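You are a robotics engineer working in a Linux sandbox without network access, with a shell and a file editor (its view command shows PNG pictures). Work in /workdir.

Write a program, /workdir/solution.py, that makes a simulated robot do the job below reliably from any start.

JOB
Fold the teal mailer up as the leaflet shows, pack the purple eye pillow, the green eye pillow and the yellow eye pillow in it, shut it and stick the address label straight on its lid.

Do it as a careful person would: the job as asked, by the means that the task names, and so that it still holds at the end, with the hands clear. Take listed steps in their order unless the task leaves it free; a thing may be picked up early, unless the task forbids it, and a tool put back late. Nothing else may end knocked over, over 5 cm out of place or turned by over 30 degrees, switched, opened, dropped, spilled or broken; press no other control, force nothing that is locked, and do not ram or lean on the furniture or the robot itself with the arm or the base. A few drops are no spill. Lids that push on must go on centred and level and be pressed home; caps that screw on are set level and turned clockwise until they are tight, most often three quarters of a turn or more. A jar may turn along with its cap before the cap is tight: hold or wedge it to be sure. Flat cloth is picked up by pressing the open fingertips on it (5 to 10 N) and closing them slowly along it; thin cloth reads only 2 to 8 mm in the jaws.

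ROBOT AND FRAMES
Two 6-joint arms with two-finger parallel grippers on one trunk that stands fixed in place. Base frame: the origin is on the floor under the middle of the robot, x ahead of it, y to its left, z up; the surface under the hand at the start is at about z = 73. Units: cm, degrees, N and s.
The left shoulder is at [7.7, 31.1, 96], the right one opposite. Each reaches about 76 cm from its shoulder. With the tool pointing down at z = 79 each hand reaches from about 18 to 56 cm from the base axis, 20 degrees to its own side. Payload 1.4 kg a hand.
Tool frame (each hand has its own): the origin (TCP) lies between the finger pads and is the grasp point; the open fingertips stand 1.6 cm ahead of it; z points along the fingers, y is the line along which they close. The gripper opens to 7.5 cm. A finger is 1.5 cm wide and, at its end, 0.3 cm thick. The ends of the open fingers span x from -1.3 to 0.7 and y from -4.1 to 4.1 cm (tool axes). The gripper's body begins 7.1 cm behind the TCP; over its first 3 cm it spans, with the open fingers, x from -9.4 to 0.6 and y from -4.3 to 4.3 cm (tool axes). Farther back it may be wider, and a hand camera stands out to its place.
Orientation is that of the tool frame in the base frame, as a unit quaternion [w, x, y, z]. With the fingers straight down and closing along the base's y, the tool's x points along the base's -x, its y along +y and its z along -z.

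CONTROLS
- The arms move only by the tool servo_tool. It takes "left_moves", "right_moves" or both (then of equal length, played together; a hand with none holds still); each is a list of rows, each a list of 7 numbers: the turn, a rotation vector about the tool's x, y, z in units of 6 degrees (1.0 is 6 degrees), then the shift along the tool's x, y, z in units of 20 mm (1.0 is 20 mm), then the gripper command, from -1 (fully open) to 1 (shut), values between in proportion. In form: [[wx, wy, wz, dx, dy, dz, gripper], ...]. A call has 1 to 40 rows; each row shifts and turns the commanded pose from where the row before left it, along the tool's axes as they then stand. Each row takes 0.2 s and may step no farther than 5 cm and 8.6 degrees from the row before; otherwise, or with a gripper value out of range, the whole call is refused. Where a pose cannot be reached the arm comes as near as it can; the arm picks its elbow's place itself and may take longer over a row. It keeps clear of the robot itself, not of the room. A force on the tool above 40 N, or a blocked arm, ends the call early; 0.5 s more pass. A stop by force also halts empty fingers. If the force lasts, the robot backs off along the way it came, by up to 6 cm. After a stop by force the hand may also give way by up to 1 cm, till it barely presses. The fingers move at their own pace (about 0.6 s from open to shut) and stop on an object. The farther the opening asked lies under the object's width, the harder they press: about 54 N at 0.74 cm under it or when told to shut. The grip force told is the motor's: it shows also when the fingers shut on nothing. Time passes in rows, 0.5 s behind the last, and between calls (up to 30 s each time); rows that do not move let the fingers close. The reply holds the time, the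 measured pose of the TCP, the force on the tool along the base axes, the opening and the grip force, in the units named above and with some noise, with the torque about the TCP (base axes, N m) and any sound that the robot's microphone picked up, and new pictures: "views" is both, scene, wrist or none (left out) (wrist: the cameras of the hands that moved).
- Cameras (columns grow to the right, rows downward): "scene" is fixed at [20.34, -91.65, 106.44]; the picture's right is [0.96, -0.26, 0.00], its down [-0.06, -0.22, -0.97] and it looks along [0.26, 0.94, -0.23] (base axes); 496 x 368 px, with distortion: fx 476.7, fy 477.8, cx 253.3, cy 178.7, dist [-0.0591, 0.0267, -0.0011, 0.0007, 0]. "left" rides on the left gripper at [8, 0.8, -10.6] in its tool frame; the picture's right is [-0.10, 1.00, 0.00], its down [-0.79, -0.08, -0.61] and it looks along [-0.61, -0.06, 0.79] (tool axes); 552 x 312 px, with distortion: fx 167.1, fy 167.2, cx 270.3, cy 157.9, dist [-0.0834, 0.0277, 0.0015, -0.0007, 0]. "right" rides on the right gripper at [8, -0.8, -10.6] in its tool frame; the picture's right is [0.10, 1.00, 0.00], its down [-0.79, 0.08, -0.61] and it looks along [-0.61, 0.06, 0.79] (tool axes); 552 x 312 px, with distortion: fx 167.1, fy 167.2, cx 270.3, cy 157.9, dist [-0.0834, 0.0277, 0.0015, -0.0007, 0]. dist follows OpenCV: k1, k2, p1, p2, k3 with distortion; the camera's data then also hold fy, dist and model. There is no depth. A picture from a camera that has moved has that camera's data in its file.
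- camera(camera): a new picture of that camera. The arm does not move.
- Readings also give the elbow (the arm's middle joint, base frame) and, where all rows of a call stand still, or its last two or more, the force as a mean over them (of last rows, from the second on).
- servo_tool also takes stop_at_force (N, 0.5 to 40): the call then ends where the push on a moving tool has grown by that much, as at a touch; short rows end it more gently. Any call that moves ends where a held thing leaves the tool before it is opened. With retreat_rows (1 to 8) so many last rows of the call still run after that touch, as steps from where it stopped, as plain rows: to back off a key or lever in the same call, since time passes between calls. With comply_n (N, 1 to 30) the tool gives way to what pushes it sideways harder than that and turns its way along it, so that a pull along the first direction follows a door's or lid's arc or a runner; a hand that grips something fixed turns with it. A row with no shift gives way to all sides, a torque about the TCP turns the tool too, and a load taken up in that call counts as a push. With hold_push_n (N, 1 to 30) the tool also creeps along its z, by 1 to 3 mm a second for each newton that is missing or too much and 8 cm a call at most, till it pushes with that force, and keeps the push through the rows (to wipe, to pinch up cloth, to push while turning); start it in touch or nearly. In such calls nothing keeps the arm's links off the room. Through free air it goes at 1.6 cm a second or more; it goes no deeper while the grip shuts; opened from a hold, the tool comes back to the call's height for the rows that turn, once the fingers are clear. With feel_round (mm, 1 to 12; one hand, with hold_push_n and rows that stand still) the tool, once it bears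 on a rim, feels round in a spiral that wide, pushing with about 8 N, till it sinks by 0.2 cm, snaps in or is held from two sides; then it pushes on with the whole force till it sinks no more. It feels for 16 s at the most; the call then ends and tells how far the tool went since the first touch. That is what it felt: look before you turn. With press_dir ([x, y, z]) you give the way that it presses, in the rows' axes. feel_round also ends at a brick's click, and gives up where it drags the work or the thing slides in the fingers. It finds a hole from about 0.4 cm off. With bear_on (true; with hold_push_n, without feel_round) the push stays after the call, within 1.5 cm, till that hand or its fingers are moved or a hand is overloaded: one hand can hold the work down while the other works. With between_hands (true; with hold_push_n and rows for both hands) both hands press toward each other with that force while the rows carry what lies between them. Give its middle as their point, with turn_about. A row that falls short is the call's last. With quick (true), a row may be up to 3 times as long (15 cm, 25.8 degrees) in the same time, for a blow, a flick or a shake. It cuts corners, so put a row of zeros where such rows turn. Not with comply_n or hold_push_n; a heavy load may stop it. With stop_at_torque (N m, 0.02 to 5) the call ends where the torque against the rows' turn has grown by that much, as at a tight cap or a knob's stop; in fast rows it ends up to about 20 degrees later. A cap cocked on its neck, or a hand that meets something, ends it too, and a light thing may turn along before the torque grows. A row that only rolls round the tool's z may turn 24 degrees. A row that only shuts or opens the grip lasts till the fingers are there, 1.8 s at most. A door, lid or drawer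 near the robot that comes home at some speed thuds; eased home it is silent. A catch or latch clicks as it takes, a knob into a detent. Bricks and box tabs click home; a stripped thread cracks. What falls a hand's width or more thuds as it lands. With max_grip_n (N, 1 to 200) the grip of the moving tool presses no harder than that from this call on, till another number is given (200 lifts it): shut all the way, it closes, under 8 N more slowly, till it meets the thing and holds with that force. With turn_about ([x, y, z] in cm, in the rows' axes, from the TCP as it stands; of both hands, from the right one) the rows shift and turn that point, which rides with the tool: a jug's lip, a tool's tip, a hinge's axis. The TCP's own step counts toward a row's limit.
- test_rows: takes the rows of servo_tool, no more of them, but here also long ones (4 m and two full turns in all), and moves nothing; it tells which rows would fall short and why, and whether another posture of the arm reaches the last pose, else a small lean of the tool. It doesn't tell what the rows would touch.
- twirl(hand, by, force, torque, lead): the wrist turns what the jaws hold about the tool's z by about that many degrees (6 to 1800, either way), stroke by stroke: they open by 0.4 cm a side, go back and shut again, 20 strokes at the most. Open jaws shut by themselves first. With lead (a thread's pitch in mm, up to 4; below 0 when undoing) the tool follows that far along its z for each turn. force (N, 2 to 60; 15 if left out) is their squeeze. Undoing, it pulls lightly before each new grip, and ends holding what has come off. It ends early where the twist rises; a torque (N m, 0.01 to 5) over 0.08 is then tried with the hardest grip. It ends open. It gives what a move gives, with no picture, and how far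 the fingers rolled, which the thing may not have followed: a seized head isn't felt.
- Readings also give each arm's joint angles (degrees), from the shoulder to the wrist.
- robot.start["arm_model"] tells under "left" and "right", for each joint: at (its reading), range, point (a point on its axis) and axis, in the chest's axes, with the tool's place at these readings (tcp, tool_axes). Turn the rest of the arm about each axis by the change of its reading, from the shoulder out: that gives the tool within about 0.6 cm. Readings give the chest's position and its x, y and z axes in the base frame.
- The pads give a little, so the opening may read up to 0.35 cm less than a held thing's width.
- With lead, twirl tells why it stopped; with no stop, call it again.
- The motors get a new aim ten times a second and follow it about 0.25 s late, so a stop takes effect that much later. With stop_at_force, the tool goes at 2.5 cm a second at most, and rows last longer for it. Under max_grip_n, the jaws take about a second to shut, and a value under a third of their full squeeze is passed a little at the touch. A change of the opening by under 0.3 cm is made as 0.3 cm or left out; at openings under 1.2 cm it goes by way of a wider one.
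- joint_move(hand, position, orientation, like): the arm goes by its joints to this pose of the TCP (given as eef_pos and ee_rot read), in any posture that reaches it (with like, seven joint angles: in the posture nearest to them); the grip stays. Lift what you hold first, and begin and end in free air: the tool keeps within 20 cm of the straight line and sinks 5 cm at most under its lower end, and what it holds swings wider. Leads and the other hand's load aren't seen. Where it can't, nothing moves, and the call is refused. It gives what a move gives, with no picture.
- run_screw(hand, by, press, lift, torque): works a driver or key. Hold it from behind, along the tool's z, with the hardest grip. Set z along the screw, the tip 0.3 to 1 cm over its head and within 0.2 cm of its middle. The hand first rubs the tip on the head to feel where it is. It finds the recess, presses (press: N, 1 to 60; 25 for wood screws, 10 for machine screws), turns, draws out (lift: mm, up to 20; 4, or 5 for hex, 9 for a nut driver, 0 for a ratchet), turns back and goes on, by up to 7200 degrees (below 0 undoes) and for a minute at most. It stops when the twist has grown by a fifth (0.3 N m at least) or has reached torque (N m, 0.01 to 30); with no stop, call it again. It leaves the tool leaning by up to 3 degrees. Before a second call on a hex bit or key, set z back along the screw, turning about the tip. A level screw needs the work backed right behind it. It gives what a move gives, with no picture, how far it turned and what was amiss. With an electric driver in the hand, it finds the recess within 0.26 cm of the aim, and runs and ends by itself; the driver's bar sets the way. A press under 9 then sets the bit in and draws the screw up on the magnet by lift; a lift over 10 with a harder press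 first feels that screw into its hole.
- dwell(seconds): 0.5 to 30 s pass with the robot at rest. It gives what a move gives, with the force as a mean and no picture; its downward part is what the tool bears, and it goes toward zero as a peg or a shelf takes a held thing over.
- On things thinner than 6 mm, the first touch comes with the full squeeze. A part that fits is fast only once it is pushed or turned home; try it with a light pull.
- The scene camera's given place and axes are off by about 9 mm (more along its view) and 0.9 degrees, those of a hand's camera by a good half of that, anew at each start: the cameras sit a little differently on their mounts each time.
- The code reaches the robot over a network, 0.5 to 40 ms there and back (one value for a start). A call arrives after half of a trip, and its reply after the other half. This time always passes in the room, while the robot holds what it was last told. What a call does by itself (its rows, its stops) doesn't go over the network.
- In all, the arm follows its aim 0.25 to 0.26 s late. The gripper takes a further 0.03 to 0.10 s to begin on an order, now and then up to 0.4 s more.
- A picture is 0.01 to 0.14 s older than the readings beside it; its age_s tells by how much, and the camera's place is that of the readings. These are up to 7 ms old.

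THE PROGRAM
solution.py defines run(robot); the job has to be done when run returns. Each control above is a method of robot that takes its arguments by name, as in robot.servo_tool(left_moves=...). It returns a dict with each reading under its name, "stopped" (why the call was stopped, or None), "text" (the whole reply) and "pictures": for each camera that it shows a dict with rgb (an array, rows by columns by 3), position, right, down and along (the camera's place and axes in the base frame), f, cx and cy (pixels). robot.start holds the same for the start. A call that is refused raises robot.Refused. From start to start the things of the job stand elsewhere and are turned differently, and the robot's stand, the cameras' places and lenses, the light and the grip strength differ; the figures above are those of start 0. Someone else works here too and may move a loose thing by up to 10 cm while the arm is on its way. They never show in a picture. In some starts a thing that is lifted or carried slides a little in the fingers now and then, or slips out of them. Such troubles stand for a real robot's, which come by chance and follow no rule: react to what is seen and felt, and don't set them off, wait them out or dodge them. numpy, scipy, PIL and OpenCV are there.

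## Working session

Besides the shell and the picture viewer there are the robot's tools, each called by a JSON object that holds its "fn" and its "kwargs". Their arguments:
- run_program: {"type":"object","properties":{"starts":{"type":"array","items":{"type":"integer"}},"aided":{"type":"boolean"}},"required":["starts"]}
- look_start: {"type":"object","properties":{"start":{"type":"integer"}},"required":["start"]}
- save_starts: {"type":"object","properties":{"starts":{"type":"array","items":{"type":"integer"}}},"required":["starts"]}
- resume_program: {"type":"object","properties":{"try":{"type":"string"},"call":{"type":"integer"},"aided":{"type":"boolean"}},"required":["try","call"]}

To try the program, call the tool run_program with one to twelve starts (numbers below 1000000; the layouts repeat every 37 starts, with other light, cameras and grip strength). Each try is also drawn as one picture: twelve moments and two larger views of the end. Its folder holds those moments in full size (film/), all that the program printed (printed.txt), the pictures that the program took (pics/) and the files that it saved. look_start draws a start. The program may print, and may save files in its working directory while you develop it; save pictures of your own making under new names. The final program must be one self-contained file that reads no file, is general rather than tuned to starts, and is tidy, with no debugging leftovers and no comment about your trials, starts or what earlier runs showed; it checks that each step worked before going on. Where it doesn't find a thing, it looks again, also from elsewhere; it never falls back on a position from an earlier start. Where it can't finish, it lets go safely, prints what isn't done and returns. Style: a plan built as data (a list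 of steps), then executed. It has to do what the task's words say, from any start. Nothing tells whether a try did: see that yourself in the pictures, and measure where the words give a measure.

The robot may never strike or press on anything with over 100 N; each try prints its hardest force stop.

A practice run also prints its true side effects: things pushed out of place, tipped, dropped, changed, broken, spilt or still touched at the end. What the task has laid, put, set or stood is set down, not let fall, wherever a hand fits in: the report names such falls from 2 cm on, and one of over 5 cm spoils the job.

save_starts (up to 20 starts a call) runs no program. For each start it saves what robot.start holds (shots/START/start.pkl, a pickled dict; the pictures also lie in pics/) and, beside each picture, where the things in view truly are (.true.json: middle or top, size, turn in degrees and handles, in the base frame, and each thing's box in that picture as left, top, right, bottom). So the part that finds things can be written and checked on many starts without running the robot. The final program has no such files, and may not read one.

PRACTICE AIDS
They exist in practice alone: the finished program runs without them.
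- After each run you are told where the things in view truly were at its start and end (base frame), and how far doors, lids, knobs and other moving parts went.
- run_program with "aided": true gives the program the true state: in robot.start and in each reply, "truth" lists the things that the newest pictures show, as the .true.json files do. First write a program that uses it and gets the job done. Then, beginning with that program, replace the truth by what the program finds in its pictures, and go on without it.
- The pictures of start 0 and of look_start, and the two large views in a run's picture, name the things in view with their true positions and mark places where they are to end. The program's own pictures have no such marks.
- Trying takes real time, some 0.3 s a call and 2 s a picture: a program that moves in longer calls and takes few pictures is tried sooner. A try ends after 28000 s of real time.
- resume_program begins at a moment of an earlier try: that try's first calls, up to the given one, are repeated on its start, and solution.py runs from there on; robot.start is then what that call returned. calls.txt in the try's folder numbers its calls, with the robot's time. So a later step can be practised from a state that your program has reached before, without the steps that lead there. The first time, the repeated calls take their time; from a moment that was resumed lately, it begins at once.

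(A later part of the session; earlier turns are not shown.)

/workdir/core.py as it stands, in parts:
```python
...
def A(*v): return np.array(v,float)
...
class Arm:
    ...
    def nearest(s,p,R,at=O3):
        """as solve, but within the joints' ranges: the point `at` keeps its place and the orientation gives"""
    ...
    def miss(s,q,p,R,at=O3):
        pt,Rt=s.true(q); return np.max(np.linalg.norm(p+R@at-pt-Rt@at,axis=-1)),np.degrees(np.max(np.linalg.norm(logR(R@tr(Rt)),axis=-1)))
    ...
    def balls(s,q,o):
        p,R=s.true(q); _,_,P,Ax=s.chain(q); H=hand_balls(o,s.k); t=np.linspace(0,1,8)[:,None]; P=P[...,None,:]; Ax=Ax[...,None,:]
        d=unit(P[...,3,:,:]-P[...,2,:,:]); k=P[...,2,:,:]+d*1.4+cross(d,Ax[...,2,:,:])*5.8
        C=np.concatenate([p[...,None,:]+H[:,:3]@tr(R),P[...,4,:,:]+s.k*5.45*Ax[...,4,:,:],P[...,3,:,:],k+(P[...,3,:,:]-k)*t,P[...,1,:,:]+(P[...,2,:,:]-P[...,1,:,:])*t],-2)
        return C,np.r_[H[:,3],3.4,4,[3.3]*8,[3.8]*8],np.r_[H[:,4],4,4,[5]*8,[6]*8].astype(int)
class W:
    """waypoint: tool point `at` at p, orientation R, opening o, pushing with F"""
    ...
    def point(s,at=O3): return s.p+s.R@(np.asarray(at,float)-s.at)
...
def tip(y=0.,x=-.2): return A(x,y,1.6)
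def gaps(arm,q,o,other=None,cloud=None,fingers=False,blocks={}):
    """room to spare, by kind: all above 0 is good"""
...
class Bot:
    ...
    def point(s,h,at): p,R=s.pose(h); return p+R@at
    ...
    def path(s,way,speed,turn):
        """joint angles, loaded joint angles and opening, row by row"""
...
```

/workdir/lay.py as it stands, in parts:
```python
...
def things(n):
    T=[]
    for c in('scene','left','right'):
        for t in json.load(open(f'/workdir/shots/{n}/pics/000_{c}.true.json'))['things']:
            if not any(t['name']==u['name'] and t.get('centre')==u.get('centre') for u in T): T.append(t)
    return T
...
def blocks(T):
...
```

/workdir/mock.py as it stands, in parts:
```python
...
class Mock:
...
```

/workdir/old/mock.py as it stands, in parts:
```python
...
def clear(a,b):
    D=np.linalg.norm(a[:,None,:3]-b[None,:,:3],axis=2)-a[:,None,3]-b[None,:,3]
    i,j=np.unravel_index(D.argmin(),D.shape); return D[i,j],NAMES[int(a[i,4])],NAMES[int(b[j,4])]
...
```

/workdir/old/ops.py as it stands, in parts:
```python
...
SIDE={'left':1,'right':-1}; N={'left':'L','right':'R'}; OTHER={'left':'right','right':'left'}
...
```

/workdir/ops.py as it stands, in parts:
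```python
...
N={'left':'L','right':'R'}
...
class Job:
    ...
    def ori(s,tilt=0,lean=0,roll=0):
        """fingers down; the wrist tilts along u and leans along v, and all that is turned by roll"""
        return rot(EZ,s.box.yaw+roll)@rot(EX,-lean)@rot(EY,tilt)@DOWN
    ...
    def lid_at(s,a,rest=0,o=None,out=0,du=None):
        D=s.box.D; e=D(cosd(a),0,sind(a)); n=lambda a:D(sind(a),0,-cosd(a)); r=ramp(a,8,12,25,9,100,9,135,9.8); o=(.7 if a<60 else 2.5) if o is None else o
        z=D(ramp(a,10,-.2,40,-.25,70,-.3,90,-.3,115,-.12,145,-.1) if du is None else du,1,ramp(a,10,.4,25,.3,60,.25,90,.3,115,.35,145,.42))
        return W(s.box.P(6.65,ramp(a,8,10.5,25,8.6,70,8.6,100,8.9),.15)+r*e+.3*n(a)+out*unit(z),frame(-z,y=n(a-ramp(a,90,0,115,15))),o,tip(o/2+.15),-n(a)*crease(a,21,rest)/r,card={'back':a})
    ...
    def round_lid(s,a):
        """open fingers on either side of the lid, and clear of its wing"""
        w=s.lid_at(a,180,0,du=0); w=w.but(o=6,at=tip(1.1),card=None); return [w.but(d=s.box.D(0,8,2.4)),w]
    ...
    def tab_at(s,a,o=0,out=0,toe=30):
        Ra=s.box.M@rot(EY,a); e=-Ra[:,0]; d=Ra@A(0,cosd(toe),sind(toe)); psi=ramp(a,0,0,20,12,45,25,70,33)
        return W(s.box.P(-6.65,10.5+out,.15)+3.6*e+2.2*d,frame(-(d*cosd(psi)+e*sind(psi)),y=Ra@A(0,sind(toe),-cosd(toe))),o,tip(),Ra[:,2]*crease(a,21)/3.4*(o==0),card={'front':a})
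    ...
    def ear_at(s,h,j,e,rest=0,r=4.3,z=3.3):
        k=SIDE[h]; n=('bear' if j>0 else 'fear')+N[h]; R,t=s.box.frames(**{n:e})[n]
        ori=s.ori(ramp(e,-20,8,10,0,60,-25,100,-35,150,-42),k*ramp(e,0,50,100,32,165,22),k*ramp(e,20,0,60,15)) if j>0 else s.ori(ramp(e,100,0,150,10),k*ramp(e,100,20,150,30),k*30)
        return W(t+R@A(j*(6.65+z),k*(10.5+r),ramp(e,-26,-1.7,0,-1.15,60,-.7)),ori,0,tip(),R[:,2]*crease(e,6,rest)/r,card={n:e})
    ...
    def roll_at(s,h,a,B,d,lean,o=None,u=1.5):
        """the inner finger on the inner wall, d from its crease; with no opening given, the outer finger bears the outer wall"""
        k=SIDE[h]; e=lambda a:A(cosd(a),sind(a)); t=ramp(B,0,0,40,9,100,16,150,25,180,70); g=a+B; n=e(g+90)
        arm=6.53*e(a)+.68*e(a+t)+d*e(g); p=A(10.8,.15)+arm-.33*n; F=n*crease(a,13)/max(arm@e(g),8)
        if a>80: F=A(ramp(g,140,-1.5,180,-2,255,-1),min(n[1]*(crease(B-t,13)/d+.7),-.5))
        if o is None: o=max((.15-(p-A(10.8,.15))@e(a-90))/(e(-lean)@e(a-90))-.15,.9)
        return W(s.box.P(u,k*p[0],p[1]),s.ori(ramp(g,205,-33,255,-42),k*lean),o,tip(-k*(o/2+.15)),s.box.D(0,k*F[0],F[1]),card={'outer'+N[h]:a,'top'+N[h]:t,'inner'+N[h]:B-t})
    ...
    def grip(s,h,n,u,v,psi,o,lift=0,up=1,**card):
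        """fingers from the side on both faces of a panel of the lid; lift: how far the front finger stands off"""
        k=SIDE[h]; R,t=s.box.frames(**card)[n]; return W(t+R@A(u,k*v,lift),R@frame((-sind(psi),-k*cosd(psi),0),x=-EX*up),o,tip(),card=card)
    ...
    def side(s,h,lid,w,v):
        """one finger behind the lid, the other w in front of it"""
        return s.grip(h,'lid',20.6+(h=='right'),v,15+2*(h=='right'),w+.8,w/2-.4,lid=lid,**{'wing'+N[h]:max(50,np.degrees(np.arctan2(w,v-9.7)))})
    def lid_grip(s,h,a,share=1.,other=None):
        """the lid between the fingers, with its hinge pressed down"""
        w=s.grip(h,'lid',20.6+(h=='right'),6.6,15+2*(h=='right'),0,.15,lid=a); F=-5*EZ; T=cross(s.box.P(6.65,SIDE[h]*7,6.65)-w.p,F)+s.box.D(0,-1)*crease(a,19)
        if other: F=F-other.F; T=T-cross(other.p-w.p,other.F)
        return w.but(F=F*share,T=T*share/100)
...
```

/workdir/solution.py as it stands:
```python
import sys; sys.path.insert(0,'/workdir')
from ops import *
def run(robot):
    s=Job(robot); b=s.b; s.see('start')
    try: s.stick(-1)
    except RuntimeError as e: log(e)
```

View /workdir/v/a.png

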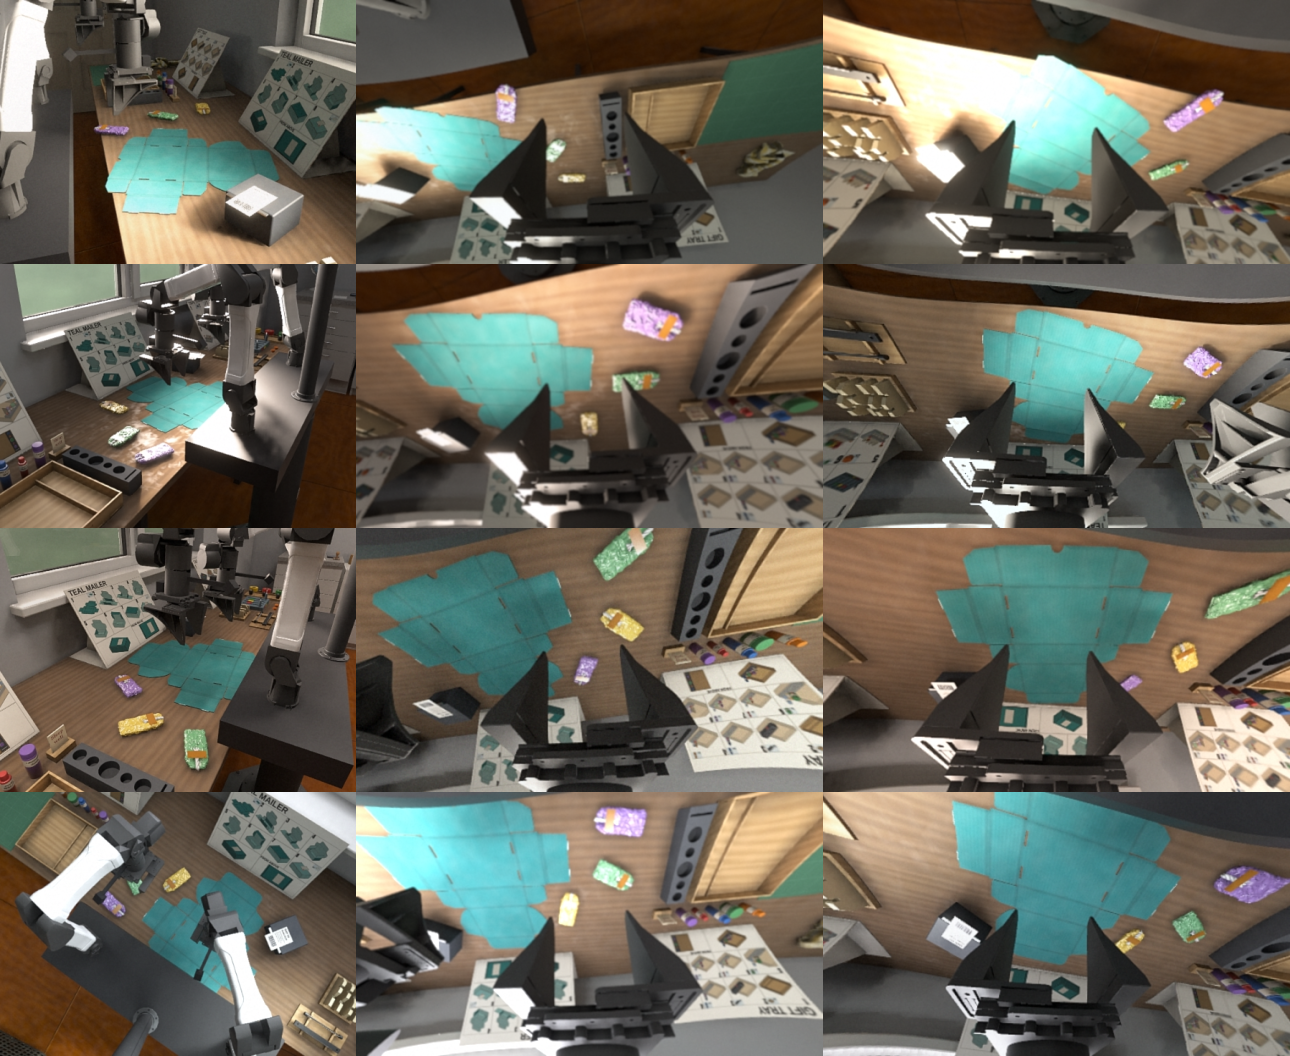

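```bash
cd /workdir; python3 lay.py; python3 - <<'E'
from lay import *
import collections
print(collections.Counter(t['name'] for n in range(37) for t in things(n) if 'mailer' not in t['name'] or 'leaf' in t['name']))
for n in range(37):
    T=things(n); g=lambda k:[t for t in T if t['name']==k]
    m=g('teal mailer')[0]; f=g('foam insert'); l=g('address label')
    print(n,*m['centre'][:2],int(m['yaw']+90),'edge',f and round(f[0]['centre'][0]-16.5),'foam',f and round(f[0]['centre'][1]),end=' | ' if n%3<2 else '\n')
print(g('foam insert'))
E
```

```text
Counter({'eye pillow': 111, 'address label': 37, 'foam insert': 17, 'gift tray': 7, 'cheek plate': 7, 'tear bar': 4, 'guide rod': 4, 'bar holder': 4, 'label feeder': 2, 'lavender tube': 1, 'cheek holder': 1})
0 36.6 -9.5 4 edge 20 foam 44 | 1 40.3 2.3 -20 edge 25 foam 58 | 2 34.6 -10.1 14 edge [] foam []
3 34.8 -10.9 -10 edge 20 foam 44 | 4 40.0 -2.2 28 edge [] foam [] | 5 35.6 0.4 -10 edge [] foam []
6 41.7 -7.8 0 edge 30 foam 48 | 7 32.4 4.1 7 edge 20 foam 54 | 8 31.2 3.9 6 edge [] foam []
9 39.8 -2.5 -18 edge 25 foam 48 | 10 39.3 -5.0 9 edge 25 foam 54 | 11 36.5 5.3 31 edge [] foam []
12 37.3 -7.7 -5 edge [] foam [] | 13 37.0 -2.6 -7 edge [] foam [] | 14 43.4 -1.7 -34 edge 25 foam 48
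15 39.5 -2.0 12 edge [] foam [] | 16 31.7 -3.7 -29 edge [] foam [] | 17 29.9 -15.7 1 edge [] foam []
18 41.2 -0.6 1 edge [] foam [] | 19 41.3 -10.7 0 edge [] foam [] | 20 27.5 -1.3 -4 edge [] foam []
21 41.7 3.5 -20 edge 25 foam 54 | 22 29.2 -10.7 17 edge [] foam [] | 23 43.5 -7.7 -27 edge 30 foam 38
24 39.4 -7.6 18 edge 25 foam 48 | 25 33.7 -12.6 16 edge 20 foam 44 | 26 35.0 -18.6 3 edge 25 foam 38
27 32.0 13.1 -2 edge [] foam [] | 28 40.1 -12.3 -20 edge [] foam [] | 29 33.3 -7.6 20 edge 20 foam 44
30 36.7 -0.6 2 edge 20 foam 54 | 31 41.4 -1.9 -15 edge [] foam [] | 32 31.5 7.9 16 edge 20 foam 58
33 36.3 3.8 17 edge [] foam [] | 34 39.2 -6.7 -24 edge [] foam [] | 35 40.0 0.9 -34 edge [] foam []
36 33.1 -8.2 -19 edge 20 foam 48 | [{'name': 'foam insert', 'centre': [36.7, 48.5, 75.3], 'size': [5.6, 23.4, 4.6], 'yaw': -89.0, 'tilt': 0, 'foot_top_z': [73.0, 77.6], 'box': [203, 149, 258, 165]}]
```

View /workdir/v/a.png

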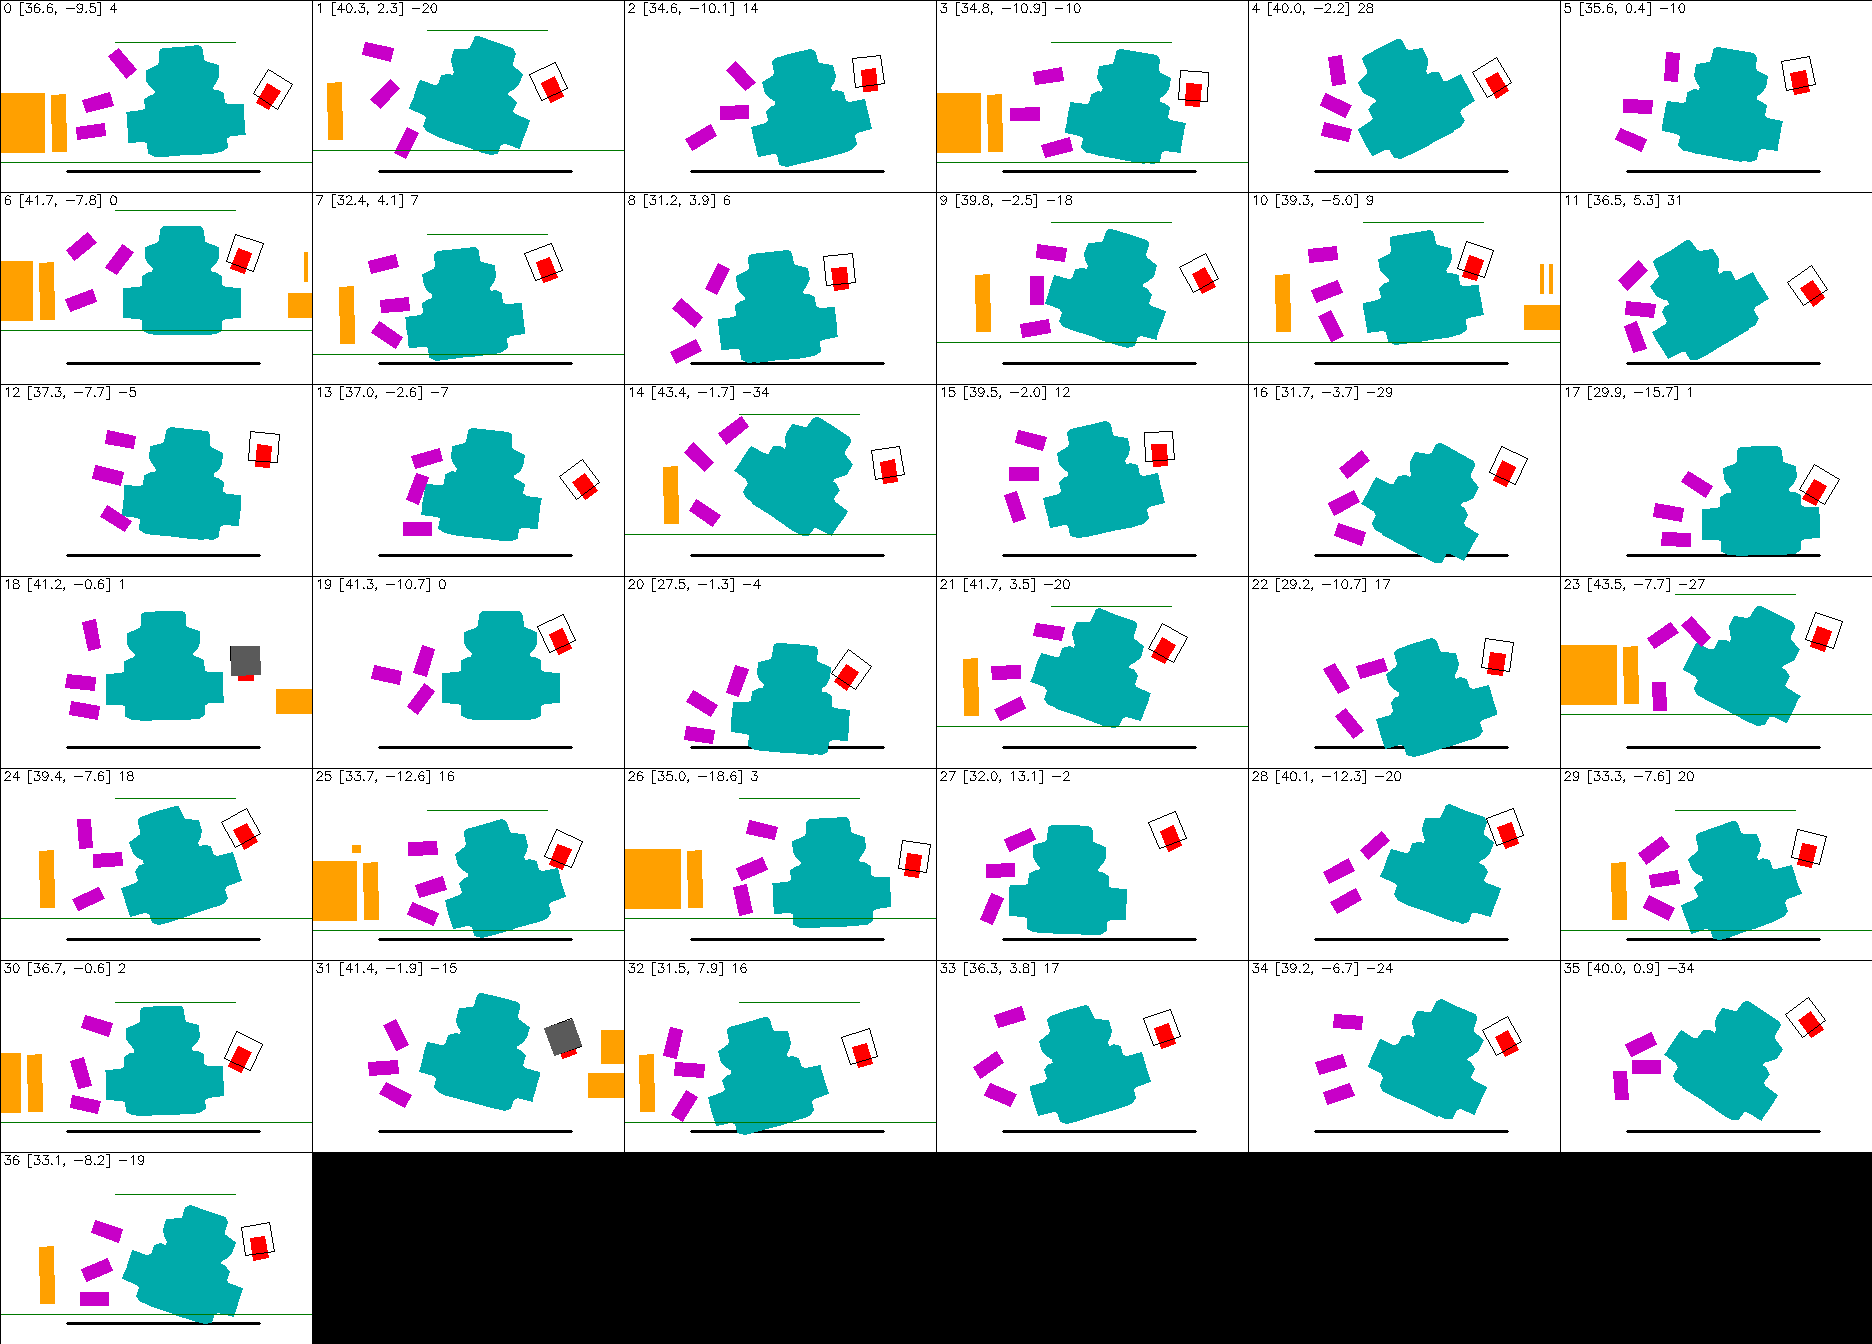

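```bash
cd /workdir; grep -h "s\.\(fold_back\|carry\|front\|clamp\|ear\|both_ears\|roll\|wing_back\|hold_wall\|prise\|handle\)" runs/0[3-6]*/solution.py 2>/dev/null | cut -c1-260 | tail -22; ls runs/061_start30; cat > /tmp/t.py <<'E'
import sys; sys.path.insert(0,'/workdir')
import os; os.chdir('/tmp/mock')
from ops import *
import core,ops
core.log=ops.log=lambda *a:0
from mock import Mock
s=Job(Mock(30)); s.blocks.clear(); B=s.box
def rec(ws):
    out={}
    for h,w,o in ws:
        a=s.b.arm[h]; q=a.nearest(w.point(),w.R,w.at); d,r=a.miss(q,w.point(),w.R,w.at)
        ob=None if o is None else s.b.arm[OTHER[h]].balls(s.b.arm[OTHER[h]].nearest(o.point(),o.R,o.at),o.o)
        g={k:v for k,v in gaps(a,q,w.o,ob).items() if k[0]!='q' and 'table' not in k}; g['lim']=1-r/2-d*10
        for k,v in g.items(): k=h[0]+k[:3]; out[k]=min(out.get(k,9),v)
    k=min(out,key=out.get); return '   .    ' if out[k]>-.3 else f'{k}{out[k]:4.0f}'
P=lambda *a:B.P(*a)
def opsets():
    L,R='left','right'
    pin=W(P(-3.5,-9.2,.3),s.ori(-12,-50),0,tip())
    yield 'wing',[(L,W(P(21,9.5,.1),s.ori(-20,l),6.6,tip(-3.4)),None) for l in(0,40)]
    yield 'back',[(L,s.lid_at(a),pin) for a in(3,25,55,86,116,146)]+[(R,pin,None)]
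    yield 'carry',[(L,w,pin) for w in s.round_lid(80)]
    pin=W(P(.5,-6,.3),s.ori(-22,-25),0,tip())
    yield 'front',[(L,s.tab_at(a),pin) for a in(0,30,70)]+[(R,pin,None)]
    cl=lambda k,v,o:W(P(-6.3,k*v,.3),s.ori(-20,0,-k*90),o,tip(k*o/2))
    yield 'earL',[(L,s.ear_at(L,j,e),cl(-1,4,0)) for j in(1,-1) for e in(-26,30,90,155)]+[(R,cl(-1,4,7.5),None)]
    be=W(P(0,10.5,4),s.ori(-40),0,tip())
    yield 'earR',[(R,s.ear_at(R,j,e),be) for j in(1,-1) for e in(-26,30,90,155)]+[(L,be,None)]
    for h,o in((R,be),(L,W(P(1.5,-10.46,1),s.ori(-38),0,tip()))):
        yield 'roll'+h[0],[(h,s.roll_at(h,*a),o) for a in((10,12,4.8,48,0),(54,31,4.8,50,4),(84,62,4.8,50),(91,115,4.8,20),(91,145,4.6,8))]+[(h,W(P(-4.3,SIDE[h]*10.46,7.2),s.ori(-47),1.3,A(.6,0,-7.1)),o)]
    B.a.update(back=90,tuck=50); hold=W(P(-1,-10.46,3),s.ori(-42),0,tip())
    yield 'tuck',[(L,s.grip(L,'tuck',29.3,v,15,0,up=-1,tuck=a),hold) for a,v in((0,12),(0,6.8),(50,6.8),(104,6.8))]
    for h in(L,R): yield 'wng'+h[0],[(h,s.grip(h,'wing'+N[h],20.3,v,32,0,**{'wing'+N[h]:a}),None) for a,v in((3,17),(3,11.8),(78,11.8))]+[(h,s.side(h,0,1.7,16.5),None),(h,s.lid_grip(h,0),None)]
print(' '*12,*[n.ljust(8) for n,_ in opsets()])
for x,y,yaw in [(x,y,0) for x in(33,37,40,44,48) for y in(-10,-5,0,5,10)]+[(x,0,a) for x in(35,40) for a in(-20,-10,10,20)]:
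    B.c[:2]=x,y; B.yaw=yaw; B.a.update(back=0,tuck=0); print('%3d %3d %3d '%(x,y,yaw),*[rec(w) for n,w in opsets()])
E
python3 /tmp/t.py
```

```text
        b.move(left=[s.front_at(a,60) for a in (70,85,100,110)],speed=8); s.see('on',hands=['left']); b.wait(t)
        b.move(left=[s.front_at(a,100) for a in (90,70,50)],speed=8); s.see('off %d'%t)
    s=Job(robot); s.roll('left')
    s=Job(robot); s.fold_back(); s.press_back(); s.carry(40.5,0); s.home('right'); s.front(); s.lift('right',12*EZ); s.clamp('right',7.5); s.ear('left',-1); s.ear('left',1); s.tap()
    if s.mock: s.roll('left')
    s=Job(robot); s.fold_back(); s.press_back(); s.carry(40.5,0); s.home('right'); s.front(); s.lift('right',12*EZ); s.clamp('right',7.5); s.ear('left',-1); s.ear('left',1); s.tap()
    if s.mock: s.roll('left')
    s=Job(robot); s.box.a['back']=76; s.ear('left',1); s.tap(); s.roll('left')
    w=s.ear_at(h,j,-26).but(card=None,F=O3); far=w.but(d=s.box.D(0,4.5,1.5)); s.go(left=hover(far,7)); b.move(left=far); s.see('far',('left',),[h])
    for e in (0,20,45,70): b.move(left=s.ear_at(h,j,e)); s.see(str(e),('left',),[h])
    s.ear('left',1); s.tap(); s.roll('left')
    s.both_ears('left',s.box.a['back'])
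    s.both_ears('left',69)
    s.ear('right',-1); s.ear('right',1); s.roll('right')
    s.ear('right',1); s.ear('right',-1); s.roll('right')
    s=Job(robot); b=s.b; s.roll('right')
    s=Job(robot); b=s.b; s.roll('right')
    s.hold_wall('right'); s.lift('left',A(-3,4,8)); s.go(left=W(A(38,24,88),DOWN,0)); b.move(right=b.way['right'].but(F=-1*EZ)); s.shift('right',40.5,-1); b.move(right=b.way['right'].but(F=-12*EZ)); s.ear('left',1); s.roll('left',True)
    s.wing_back('left'); s.roll('left',True)
calls.txt
film
film.png
log.txt
pics
printed.txt
rec.pkl
solution.py
state2.pkl
             wing     back     carry    front    earL     earR     rollr    rolll    tuck     wngl     wngr    
 33 -10   0     .     rshe  -2    .     lshe  -4 lshe  -4 rshe  -4 rshe  -1 lshe  -1 llim  -7    .     rlim  -8
 33  -5   0     .     rshe  -2    .     lshe  -4 lshe  -4 rshe  -4 rshe  -1 lshe  -1 llim  -4    .     rlim  -1
 33   0   0     .     rshe  -2    .     lshe  -4 lshe  -4 rshe  -4 rshe  -1 lshe  -1 llim  -2    .        .    
 33   5   0     .     rshe  -2    .     lshe  -4 lshe  -4 rshe  -4 rshe  -1 lshe  -1 llim  -2 llim  -2    .    
 33  10   0     .     llim  -4 llim  -4 lshe  -4 lshe  -4 rshe  -4 rshe  -1 lshe  -1 llim  -1 llim  -8    .    
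 37 -10   0     .        .        .     lshe  -2 lshe  -3 rshe  -3    .        .     llim  -6    .     rlim  -6
 37  -5   0     .        .        .     lshe  -2 lshe  -3 rshe  -3    .        .     llim  -3    .     rlim  -1
 37   0   0     .        .        .     lshe  -2 lshe  -3 rshe  -3    .        .     llim  -2    .        .    
 37   5   0     .        .        .     lshe  -2 lshe  -3 rshe  -3    .        .     llim  -1 llim  -1    .    
 37  10   0     .     llim  -3 llim  -2 lshe  -2 lshe  -3 rshe  -3    .        .     llim  -1 llim  -6    .    
 40 -10   0  llim  -2    .        .        .     lshe  -0 rshe  -0    .        .     llim  -5    .     rlim  -5
 40  -5   0     .        .        .        .     lshe  -0 rshe  -0    .        .     llim  -2    .     rlim  -0
 40   0   0     .        .        .        .     lshe  -0 rshe  -0    .        .     llim  -1    .        .    
 40   5   0     .        .        .        .     lshe  -0 rshe  -0    .        .     llim  -1 llim  -1    .    
 40  10   0     .     llim  -3 llim  -1    .     lshe  -0 rshe  -0    .        .     llim  -1 llim  -5    .    
 44 -10   0  llim  -6    .        .        .     llim  -0 rlim  -4    .        .     llim  -5    .     rlim  -3
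 44  -5   0  llim  -4    .        .        .     llim  -0 rlim  -2    .        .     llim  -2    .     rlim  -1
 44   0   0  llim  -2    .        .        .     llim  -1 rlim  -2    .        .        .        .        .    
 44   5   0     .        .        .        .     llim  -2 rlim  -1    .        .     llim  -0 llim  -1    .    
 44  10   0     .     llim  -2 llim  -3    .     llim  -3 rlim  -2    .        .     llim  -1 llim  -3    .    
 48 -10   0  llim -11 llim  -4    .        .     llim  -5 rlim  -8    .        .     llim  -4    .     rlim  -3
 48  -5   0  llim  -8 llim  -3    .        .     llim  -4 rlim  -7    .        .     llim  -2    .     rlim  -1
 48   0   0  llim  -6 llim  -3    .        .     llim  -5 rlim  -6    .        .        .        .        .    
 48   5   0  llim  -5 llim  -4 llim  -1    .     llim  -6 rlim  -6    .        .        .     llim  -1    .    
 48  10   0  llim  -4 llim  -5 llim  -3    .     llim  -7 rlim  -6    .        .     llim -56 llim  -3    .    
 35   0 -20     .     rshe  -4 llim  -3 rshe  -0 llim  -3 rshe  -4 rlim  -8    .     llim  -2 llim  -4    .    
 35   0 -10     .     rshe  -3    .        .     lshe  -3 rshe  -4 rshe  -3    .     llim  -1 llim  -1    .    
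 35   0  10     .        .        .     lshe  -4 lshe  -4 rshe  -3    .     lshe  -3 llim  -4    .     rlim  -1
 35   0  20     .     llim  -3    .     lshe  -4 lshe  -4 rlim  -4    .     llim  -9 llim  -8    .     rlim  -4
 40   0 -20  llim  -4 llim  -6 llim  -5    .     llim  -8 rshe  -4 rshe  -2    .     llim -54 llim  -5    .    
 40   0 -10  llim  -1 llim  -1    .        .     llim  -2 rshe  -2    .        .     llim  -0 llim  -1    .    
 40   0  10     .        .        .     lshe  -3 lshe  -2 rlim  -3    .        .     llim  -4    .     rlim  -1
 40   0  20     .        .        .     lshe  -4 lshe  -4 rlim  -9    .     lshe  -2 llim  -8    .     rlim  -5
```

```bash
cd /workdir; for r in 053 055 056 057 061 062 063 066; do echo "== $r"; tail -n +4 runs/${r}*/solution.py | cut -c1-330; grep '^\[' runs/${r}*/log.txt | sed -E 's/ n=[0-9]+//; s/, 73.[0-9]\]/]/; s/\.0 / /g' | cut -c1-150 | awk '{print}' | grep -v -E "^\[(again|start)" | head -24; done 2>&1 | cut -c1-200 | head -130
```

```text
== 053
    s=Job(robot); b=s.b; s.box.a['back']=76; w=b.way['right'].but(R=s.ori(-20,2,90))
    b.move(right=w.but(o=2),hold=1); b.move(right=w,hold=4); s.accept('right'); s.see('re',hands=['right'])
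    s.ear('left',1); s.tap(); s.roll('left')
[re] t=216.5 [39.9, 0.0] -91 0 fw=87 lbe=-10 lfe=88 llwg=11 rbe=-10 riw=28
[ear over] t=226 [39.9, 0.0] -91 0 bw=64 fw=86 lbe=154 lfe=88 llwg=11
[ear] t=229 [39.9, 0.0] -91 0 fw=86 lbe=77 lfe=88 llwg=11 riw=28
[tapped] t=239.2 [39.8, 0.1] -90 0 fw=86 lbe=77 llwg=12 rbe=-9 riw=28
[under] t=247.6 [40.2, 0.0, 74.8] -91 14 bw=75 fw=86 lfe=88 rbe=-8 riw=28
[up] t=252.5 [40.8, -0.3] -93 0 fw=85 lbe=85 lfe=88 liw=7 llwg=12 low=77 lwt=7 riw=28
[160] t=254.3 [40.8, -0.3] -93 0 fw=85 lbe=95 lfe=106 liw=13 llwg=12 low=91 lwt=30 riw=28
[level] t=255.3 [40.8, -0.3] -93 0 fw=85 lbe=100 lfe=110 liw=19 llwg=12 low=92 lwt=52 riw=28
[205] t=256.2 [40.8, -0.3] -93 0 fw=85 lbe=100 lfe=133 liw=57 llwg=12 low=93 lwt=40 riw=28
[234] t=257.8 [40.9, -0.3] -93 0 fw=85 lbe=95 lfe=104 liw=75 llwg=12 low=91 lwt=32 riw=28
[258] t=260.3 [40.9, -0.4] -93 0 fw=85 lbe=92 lfe=98 liw=103 llwg=12 low=91 lwt=19 riw=28
[shut] t=261.8 [40.9, -0.4] -93 0 fw=85 lbe=92 lfe=97 liw=105 llwg=12 low=91 lwt=19 riw=28
[rolled] t=264.4 [40.9, -0.3] -92 0 fw=85 lbe=78 lfe=88 liw=58 llwg=12 low=51 lwt=24 riw=28
== 055
    s=Job(robot); b=s.b; s.see('start',hands=HANDS)
    s.both_ears('left',69)
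    b.move(right=b.way['right'].but(o=3,F=O3),hold=2); s.lift('right',10*EZ); s.see('free',('scene','right'),HANDS)
[round] t=245.9 [39.9, 0.0] -91 0 bw=69 fw=86 lbe=77 lfe=88 llwg=16 riw=28
[pinched] t=249.5 [39.9, 0.0] -91 0 bw=69 fw=86 lbe=88 lfe=88
[drawn] t=250.7 [39.9, 0.0] -91 0 bw=75 fw=86 lbe=89 lfe=88
[drawn] t=251.8 [39.9, 0.0] -91 0 bw=80 fw=86 lbe=89 lfe=89
[drawn] t=252.9 [39.9, 0.0] -91 0 bw=82 fw=86 lbe=89 lfe=89
[down] t=254.5 [39.9, 0.0] -91 0 fw=86 lbe=87 lfe=87 llwg=16
[tight] t=255.8 [39.9, 0.0] -91 0 fw=86 lbe=87 lfe=87 llwg=16
[free] t=259.3 [39.9, 0.0] -91 0 bw=91 fw=86 lbe=87 lfe=87 llwg=16 rlwg=-7
== 056
    s=Job(robot); b=s.b; w=b.way['left']; p,R=b.pose('left')
    b.move(left=w.but(p=p+R@w.at,R=R,F=-1*EZ)); s.shift('left',40.5,3); b.move(left=b.way['left'].but(F=-15*EZ))
    s.ear('right',-1); s.ear('right',1); s.roll('right')
[moved] t=262.1 [40.0, 2.4] -92 1 bw=91 fw=86 lbe=87 lfe=87 llwg=16 rlwg=-7
[ear over] t=274.4 [40.1, 2.5] -91 1 bw=91 fw=86 lbe=87 lfe=87 llwg=16 low=1 rbe=-9 rfe=168
[ear] t=277.3 [40.1, 2.5] -91 1 bw=91 fw=86 lbe=87 lfe=87 llwg=16 low=1 rfe=85 riw=28 rlwg=-7
[ear over] t=286.2 [40.1, 2.5] -91 1 bw=91 fw=86 lbe=87 lfe=87 low=1 l=-2 rbe=171 rfe=85 rlwg=-7
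[ear] t=289.4 [40.1, 2.5] -91 1 fw=86 lbe=87 lfe=87 low=1 rbe=88 rfe=69 riw=28 rlwg=-7
[under] t=293.1 [40.1, 2.5] -91 1 bw=91 fw=86 lbe=87 lfe=87 llwg=16 low=1 rfe=69 riw=28
[up] t=297.2 [40.1, 2.5] -91 1 fw=86 lbe=87 lfe=87 low=1 rbe=87 rfe=69 riw=75 rlwg=-7 row=9 rwt=12
[160] t=299 [40.0, 2.5] -91 1 fw=86 lbe=87 lfe=87 low=1 rbe=87 rfe=71 riw=128 rlwg=-7 row=6 rwt=11
[level] t=300 [40.0, 2.6] -91 1 fw=86 lbe=87 lfe=87 low=1 rbe=87 rfe=75 riw=141 rlwg=-7 row=5 rwt=9
[205] t=300.9 [40.0, 2.6] -91 1 bw=91 fw=86 lbe=87 lfe=87 low=1 rbe=87 rfe=77 riw=147 rlwg=-7 row=3 rwt=8
[234] t=301.8 [40.0, 2.6] -91 1 bw=91 fw=86 lbe=87 lfe=87 llwg=16 low=1 rbe=87 rfe=78 riw=151 row=4 rwt=8
[258] t=302.8 [40.0, 2.6] -91 1 bw=91 fw=86 lbe=87 lfe=87 llwg=16 low=1 rbe=87 rfe=89 riw=79 row=3
[shut] t=304.6 [40.0, 2.6] -91 1 bw=91 fw=86 lbe=87 lfe=87 llwg=16 low=1 rbe=87 rfe=90 riw=79 row=3
[rolled] t=307.3 [40.0, 2.6] -91 1 bw=91 fw=86 lbe=87 lfe=87 llwg=16 low=1 rbe=87 rfe=85 riw=79 rlwg=-7
== 057
    s=Job(robot); b=s.b; w=b.way['left']; p,R=b.pose('left')
    b.move(left=w.but(p=p+R@w.at,R=R,F=-1*EZ)); s.shift('left',40.5,3); b.move(left=b.way['left'].but(F=-15*EZ))
    s.ear('right',1); s.ear('right',-1); s.roll('right')
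[moved] t=262.1 [40.0, 2.2] -91 1 bw=91 fw=86 lbe=87 lfe=87 llwg=16 low=1
[ear over] t=274.6 [40.1, 2.4] -91 1 bw=91 lbe=88 lfe=87 low=1 l=-2 rbe=170 rlwg=-5
[ear] t=276.1 [40.1, 2.4] -91 1 bw=91 fw=86 lbe=88 lfe=87 low=2 l=-1 rbe=87 rlwg=-5
[ear over] t=283.2 [40.1, 2.4] -91 1 fw=86 lbe=87 lfe=87 low=1 rbe=86 rfe=167
[ear] t=284.5 [40.1, 2.4] -91 1 fw=86 lbe=88 lfe=87 low=2 l=-1 rbe=86 rfe=85 rlwg=-5
[under] t=288.4 [40.1, 2.4] -91 1 bw=91 fw=86 lbe=87 lfe=87 low=2 riw=28
[up] t=292.4 [40.1, 2.4] -91 1 lbe=88 lfe=87 low=2 rbe=88 rfe=85 riw=60 row=49 rwt=12
[160] t=294.2 [40.1, 2.4] -91 1 lbe=87 lfe=87 low=2 rbe=88 rfe=86 riw=86 row=64 rwt=12
[level] t=295.1 [40.1, 2.4] -91 1 lbe=87 lfe=87 low=1 rbe=89 rfe=87 riw=106 row=67 rwt=11
[205] t=296.6 [40.2, 2.7] -90 1 lbe=88 lfe=87 low=1 rbe=98 rfe=92 riw=122 row=70 rwt=-6
[234] t=297.5 [40.6, 3.3] -89 0 lbe=87 lfe=87 rbe=89 rfe=111 riw=126 row=83 rwt=-12
[258] t=298.4 [40.8, 3.4] -88 0 fw=92 lbe=87 lfe=87 rbe=90 rfe=121 riw=125 row=88 rwt=-11
[shut] t=299.8 [40.9, 3.6] -87 0 fw=92 lbe=87 lfe=87 rbe=90 rfe=119 riw=120 row=88 rwt=-5
[rolled] t=306.8 [40.9, 3.6] -87 0 lbe=88 lfe=87 rfe=88 riw=73 rlwg=-5 row=49 rwt=2
== 061
    s=Job(robot); b=s.b; h='right'; k=-1; P=s.box.P; C=('scene','left'); palm=A(.6,0,-7.1)
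    s.go(left=W(P(-4,5,8),s.ori(-38,15,-80),7.5,tip())); s.see('look',('left',))
    w=b.way[h].but(d=-.4*EZ,F=-22*EZ); b.move(right=w,hold=1); s.see('press',C,hands=[h])
    for o in(1.3,1.7,2.1): b.move(right=w.but(o=o),hold=2,max_grip_n=200); s.see('open',C,hands=[h])
    b.move(right=w.but(o=0),hold=3); s.see('hard',C,hands=[h])
    b.move(right=w.but(o=0,F=O3,d=.7*EZ)); b.move(right=w.but(o=2.5,F=O3,d=.7*EZ),hold=2); s.see('off',C,hands=[h])
[look] t=326.8 [40.7, 3.4] -87 1 bw=87 fw=84 lbe=78 lfe=87 rfe=90 riw=108 rlwg=-5 row=90 rwt=72
[press] t=328.7 [40.8, 3.4] -87 1 bw=88 fw=84 lbe=78 lfe=87 rfe=90 riw=107 rlwg=-5 row=90 rwt=73
[open] t=329.9 [40.7, 3.4] -87 1 bw=85 fw=84 lbe=77 lfe=87 rfe=90 riw=99 rlwg=-5 row=90 rwt=80
[open] t=331 [40.7, 3.4] -87 2 bw=87 fw=86 lbe=77 lfe=87 llwg=16 rfe=90 riw=97 rlwg=-5 row=90 rwt=83
[open] t=332.1 [40.7, 3.4] -87 2 bw=87 fw=86 lbe=77 lfe=87 llwg=16 rfe=90 riw=93 rlwg=-5 row=90 rwt=88
[hard] t=333.7 [40.7, 3.4] -87 0 bw=88 fw=86 lbe=77 lfe=87 llwg=16 rfe=90 riw=92 rlwg=-5 row=90 rwt=88
[off] t=336.8 [40.5, 3.3] -87 0 bw=88 fw=86 lbe=77 lfe=87 llwg=16 rfe=90 riw=92 rlwg=-5 row=90 rwt=87
== 062
    s=Job(robot); b=s.b
    s.hold_wall('right'); s.lift('left',A(-3,4,8)); s.go(left=W(A(38,24,88),DOWN,0)); b.move(right=b.way['right'].but(F=-1*EZ)); s.shift('right',40.5,-1); b.move(right=b.way['right'].but(F=-12*EZ)); s
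[held] t=339.4 [40.9, 3.6] -89 0 bw=88 fw=86 lbe=77 lfe=87 llwg=16 rfe=90 riw=93 rlwg=-5 row=90 rwt=88
[moved] t=346.1 [40.4, -0.7] -89 0 bw=88 fw=86 lfe=87 llwg=16 rfe=90 riw=93 rlwg=-5 row=90 rwt=88
[ear over] t=356.1 [40.4, -0.7] -89 1 bw=88 fw=86 lbe=170 lfe=87 llwg=16 rfe=90 riw=93 row=90 rwt=88
[ear] t=357.4 [40.4, -0.7] -89 1 bw=88 fw=86 lbe=87 lfe=87 llwg=16 rfe=90 riw=93 rlwg=-5 row=90 rwt=88
[under] t=363.2 [40.3, -0.9, 74.5] -89 7 bw=88 fw=86 lbe=86 lfe=87 rfe=90 riw=92 rlwg=-5 row=90 rwt=88
[up] t=367.5 [41.0, -1.6] -92 1 bw=88 lbe=88 lfe=88 liw=-6 llwg=22 low=76 lwt=-5 rfe=90 riw=92 row=90 rwt=88
[level] t=369.9 [42.0, -3.3] -96 0 bw=86 lbe=107 lfe=106 liw=-3 llwg=91 low=91 lwt=7 rfe=90 riw=91 row=90 rwt=90
[205] t=371.2 [42.7, -4.2] -99 0 bw=86 lbe=117 lfe=125 liw=-1 llwg=107 low=92 lwt=9 rfe=90 riw=90 row=90 rwt=90
[235] t=372.4 [42.9, -4.5] -100 0 bw=85 lbe=117 lfe=128 liw=5 llwg=136 low=92 lwt=15 rfe=90 riw=90 row=90 rwt=90
[255] t=373.4 [43.0, -4.6] -100 0 bw=85 lbe=114 lfe=124 liw=7 llwg=148 low=92 lwt=23 rfe=90 riw=90 row=90 rwt=90
[shut] t=375.2 [43.0, -4.5] -100 0 bw=85 lbe=100 lfe=104 liw=12 llwg=155 low=91 lwt=29 rfe=90 riw=90 row=90 rwt=90
[eased] t=378.2 [42.9, -4.4] -100 0 bw=85 lbe=106 lfe=114 liw=-1 llwg=156 low=92 lwt=41 rfe=90 riw=90 row=90 rwt=90
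[shut] t=380 [42.9, -4.4] -100 0 bw=85 fw=86 lbe=106 lfe=115 liw=8 llwg=159 low=91 rfe=90 riw=90 row=90 rwt=91
[eased] t=382.2 [42.9, -4.4] -100 0 bw=85 lbe=110 lfe=123 liw=3 llwg=160 low=92 lwt=44 rfe=90 riw=90 row=90 rwt=91
[shut] t=384 [42.9, -4.4] -99 0 bw=85 fw=86 lbe=112 lfe=125 liw=-7 low=92 lwt=44 rfe=90 riw=90 row=90 rwt=91
[eased] t=386.3 [42.8, -4.3] -99 0 bw=85 fw=86 lbe=108 lfe=119 liw=-3 low=92 lwt=39 rfe=90 riw=90 row=90 rwt=91
[shut] t=388.2 [42.6, -4.2] -98 0 bw=85 fw=86 lbe=109 lfe=120 liw=-3 low=92 lwt=15 rfe=90 riw=90 row=90 rwt=91
[open] t=391.1 [42.3, -4.0] -96 0 bw=85 fw=86 lbe=104 lfe=112 liw=-3 low=91 lwt=15 rfe=90 riw=90 row=90 rwt=91
== 063
    s=Job(robot); b=s.b
    s.wing_back('left'); s.roll('left',True)
[wing over] t=360.9 [40.3, -0.7] -89 0 bw=88 fw=86 lbe=86 lfe=87 llwg=-2 l=-4 rfe=90 riw=93 rlwg=-5 row=90 rwt=88
[wing] t=362.3 [40.3, -0.7] -89 0 bw=88 fw=86 lbe=86 lfe=87 llwg=8 rfe=90 riw=93 rlwg=-5 row=90 rwt=88
[under] t=367.6 [40.3, -0.8, 74.4] -89 7 bw=88 fw=86 lbe=86 lfe=87 rfe=90 riw=92 rlwg=-5 row=90 rwt=88
[up] t=371.9 [40.6, -1.1] -89 1 bw=88 lbe=89 lfe=88 liw=6 llwg=8 low=81 lwt=7 rfe=90 riw=92 row=90 rwt=88
[level] t=374 [40.6, -1.1] -89 0 bw=88 fw=86 lbe=90 lfe=90 liw=10 llwg=8 low=90 rfe=90 riw=92 row=90 rwt=88
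[205] t=375.2 [40.6, -1.1] -89 0 bw=88 lbe=90 lfe=90 liw=13 llwg=8 low=90 lwt=99 rfe=90 riw=92 row=90 rwt=88
[235] t=376.2 [40.6, -1.1] -90 0 bw=88 lbe=90 lfe=90 liw=46 llwg=8 low=90 lwt=99 rfe=90 riw=92 row=90 rwt=88
[255] t=377.7 [40.7, -1.2] -90 0 fw=86 lbe=90 lfe=90 liw=60 llwg=8 low=90 lwt=99 rfe=90 riw=92 row=90 rwt=88
[shut] t=379.4 [41.1, -1.4] -92 0 bw=88 fw=86 lbe=90 lfe=90 liw=64 llwg=8 low=89 rfe=90 riw=92 row=90 rwt=88
[eased] t=382.3 [41.1, -1.4] -92 0 bw=88 fw=86 lbe=90 lfe=90 liw=67 llwg=8 low=90 rfe=90 riw=92 row=90 rwt=88
[shut] t=383.8 [41.1, -1.4] -92 0 bw=88 fw=86 lbe=90 lfe=90 liw=67 llwg=8 low=90 rfe=90 riw=92 row=90 rwt=88
[eased] t=385.9 [41.1, -1.4] -92 0 bw=88 fw=86 lbe=90 lfe=90 liw=68 llwg=8 low=90 rfe=90 riw=92 row=90 rwt=88
[shut] t=387.4 [41.1, -1.4] -92 0 bw=88 fw=86 lbe=90 lfe=90 liw=69 llwg=8 low=90 rfe=90 riw=92 row=90 rwt=88
[eased] t=389.4 [41.1, -1.4] -92 0 bw=88 fw=86 lbe=90 lfe=90 liw=70 llwg=8 low=90 rfe=90 riw=92 row=90 rwt=88
[shut] t=391 [41.1, -1.4] -92 0 bw=88 fw=86 lbe=90 lfe=90 liw=71 llwg=8 low=90 rfe=90 riw=92 row=90 rwt=88
[open] t=394.4 [41.2, -1.5] -92 0 bw=88 fw=86 lbe=90 lfe=90 liw=72 llwg=8 low=89 rfe=90 riw=92 row=90 rwt=88
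== 066
    s=Job(robot); b=s.b; h='left'; k=1; P=s.box.P
    def show(tag):
        if s.mock: return
        b.look('scene'); t=b.truth; a=[t['left '+n]['now'] for n in('outer wall','wall top','inner wall')]; c=np.cumsum(a); w=b.way[h]
        log(tag,a,'tip v',10.8+6.53*cosd(c[0])+.68*cosd(c[1])+6.61*cosd(c[2]),'z',6.53*sind(c[0])+.68*sind(c[1])+6.61*sind(c[2])-.15,'err',b.point(h,w.at)-w.p,'push',b.push(h).round(),b.last[h+'_openi
    w=W(P(-4.3,k*10.46,7.0),s.ori(-47),1.7,A(.6,0,-7.1)); b.move(left=w,hold=1); show('on')
    for F in(15,28): b.move(left=w.but(F=-F*EZ),hold=3); show(F)
    w=w.but(F=-15*EZ,o=0); b.move(left=w.but(o=1.7))
    for g in(4,6,8,11,15,20,50):
        if b.clicks: break
```

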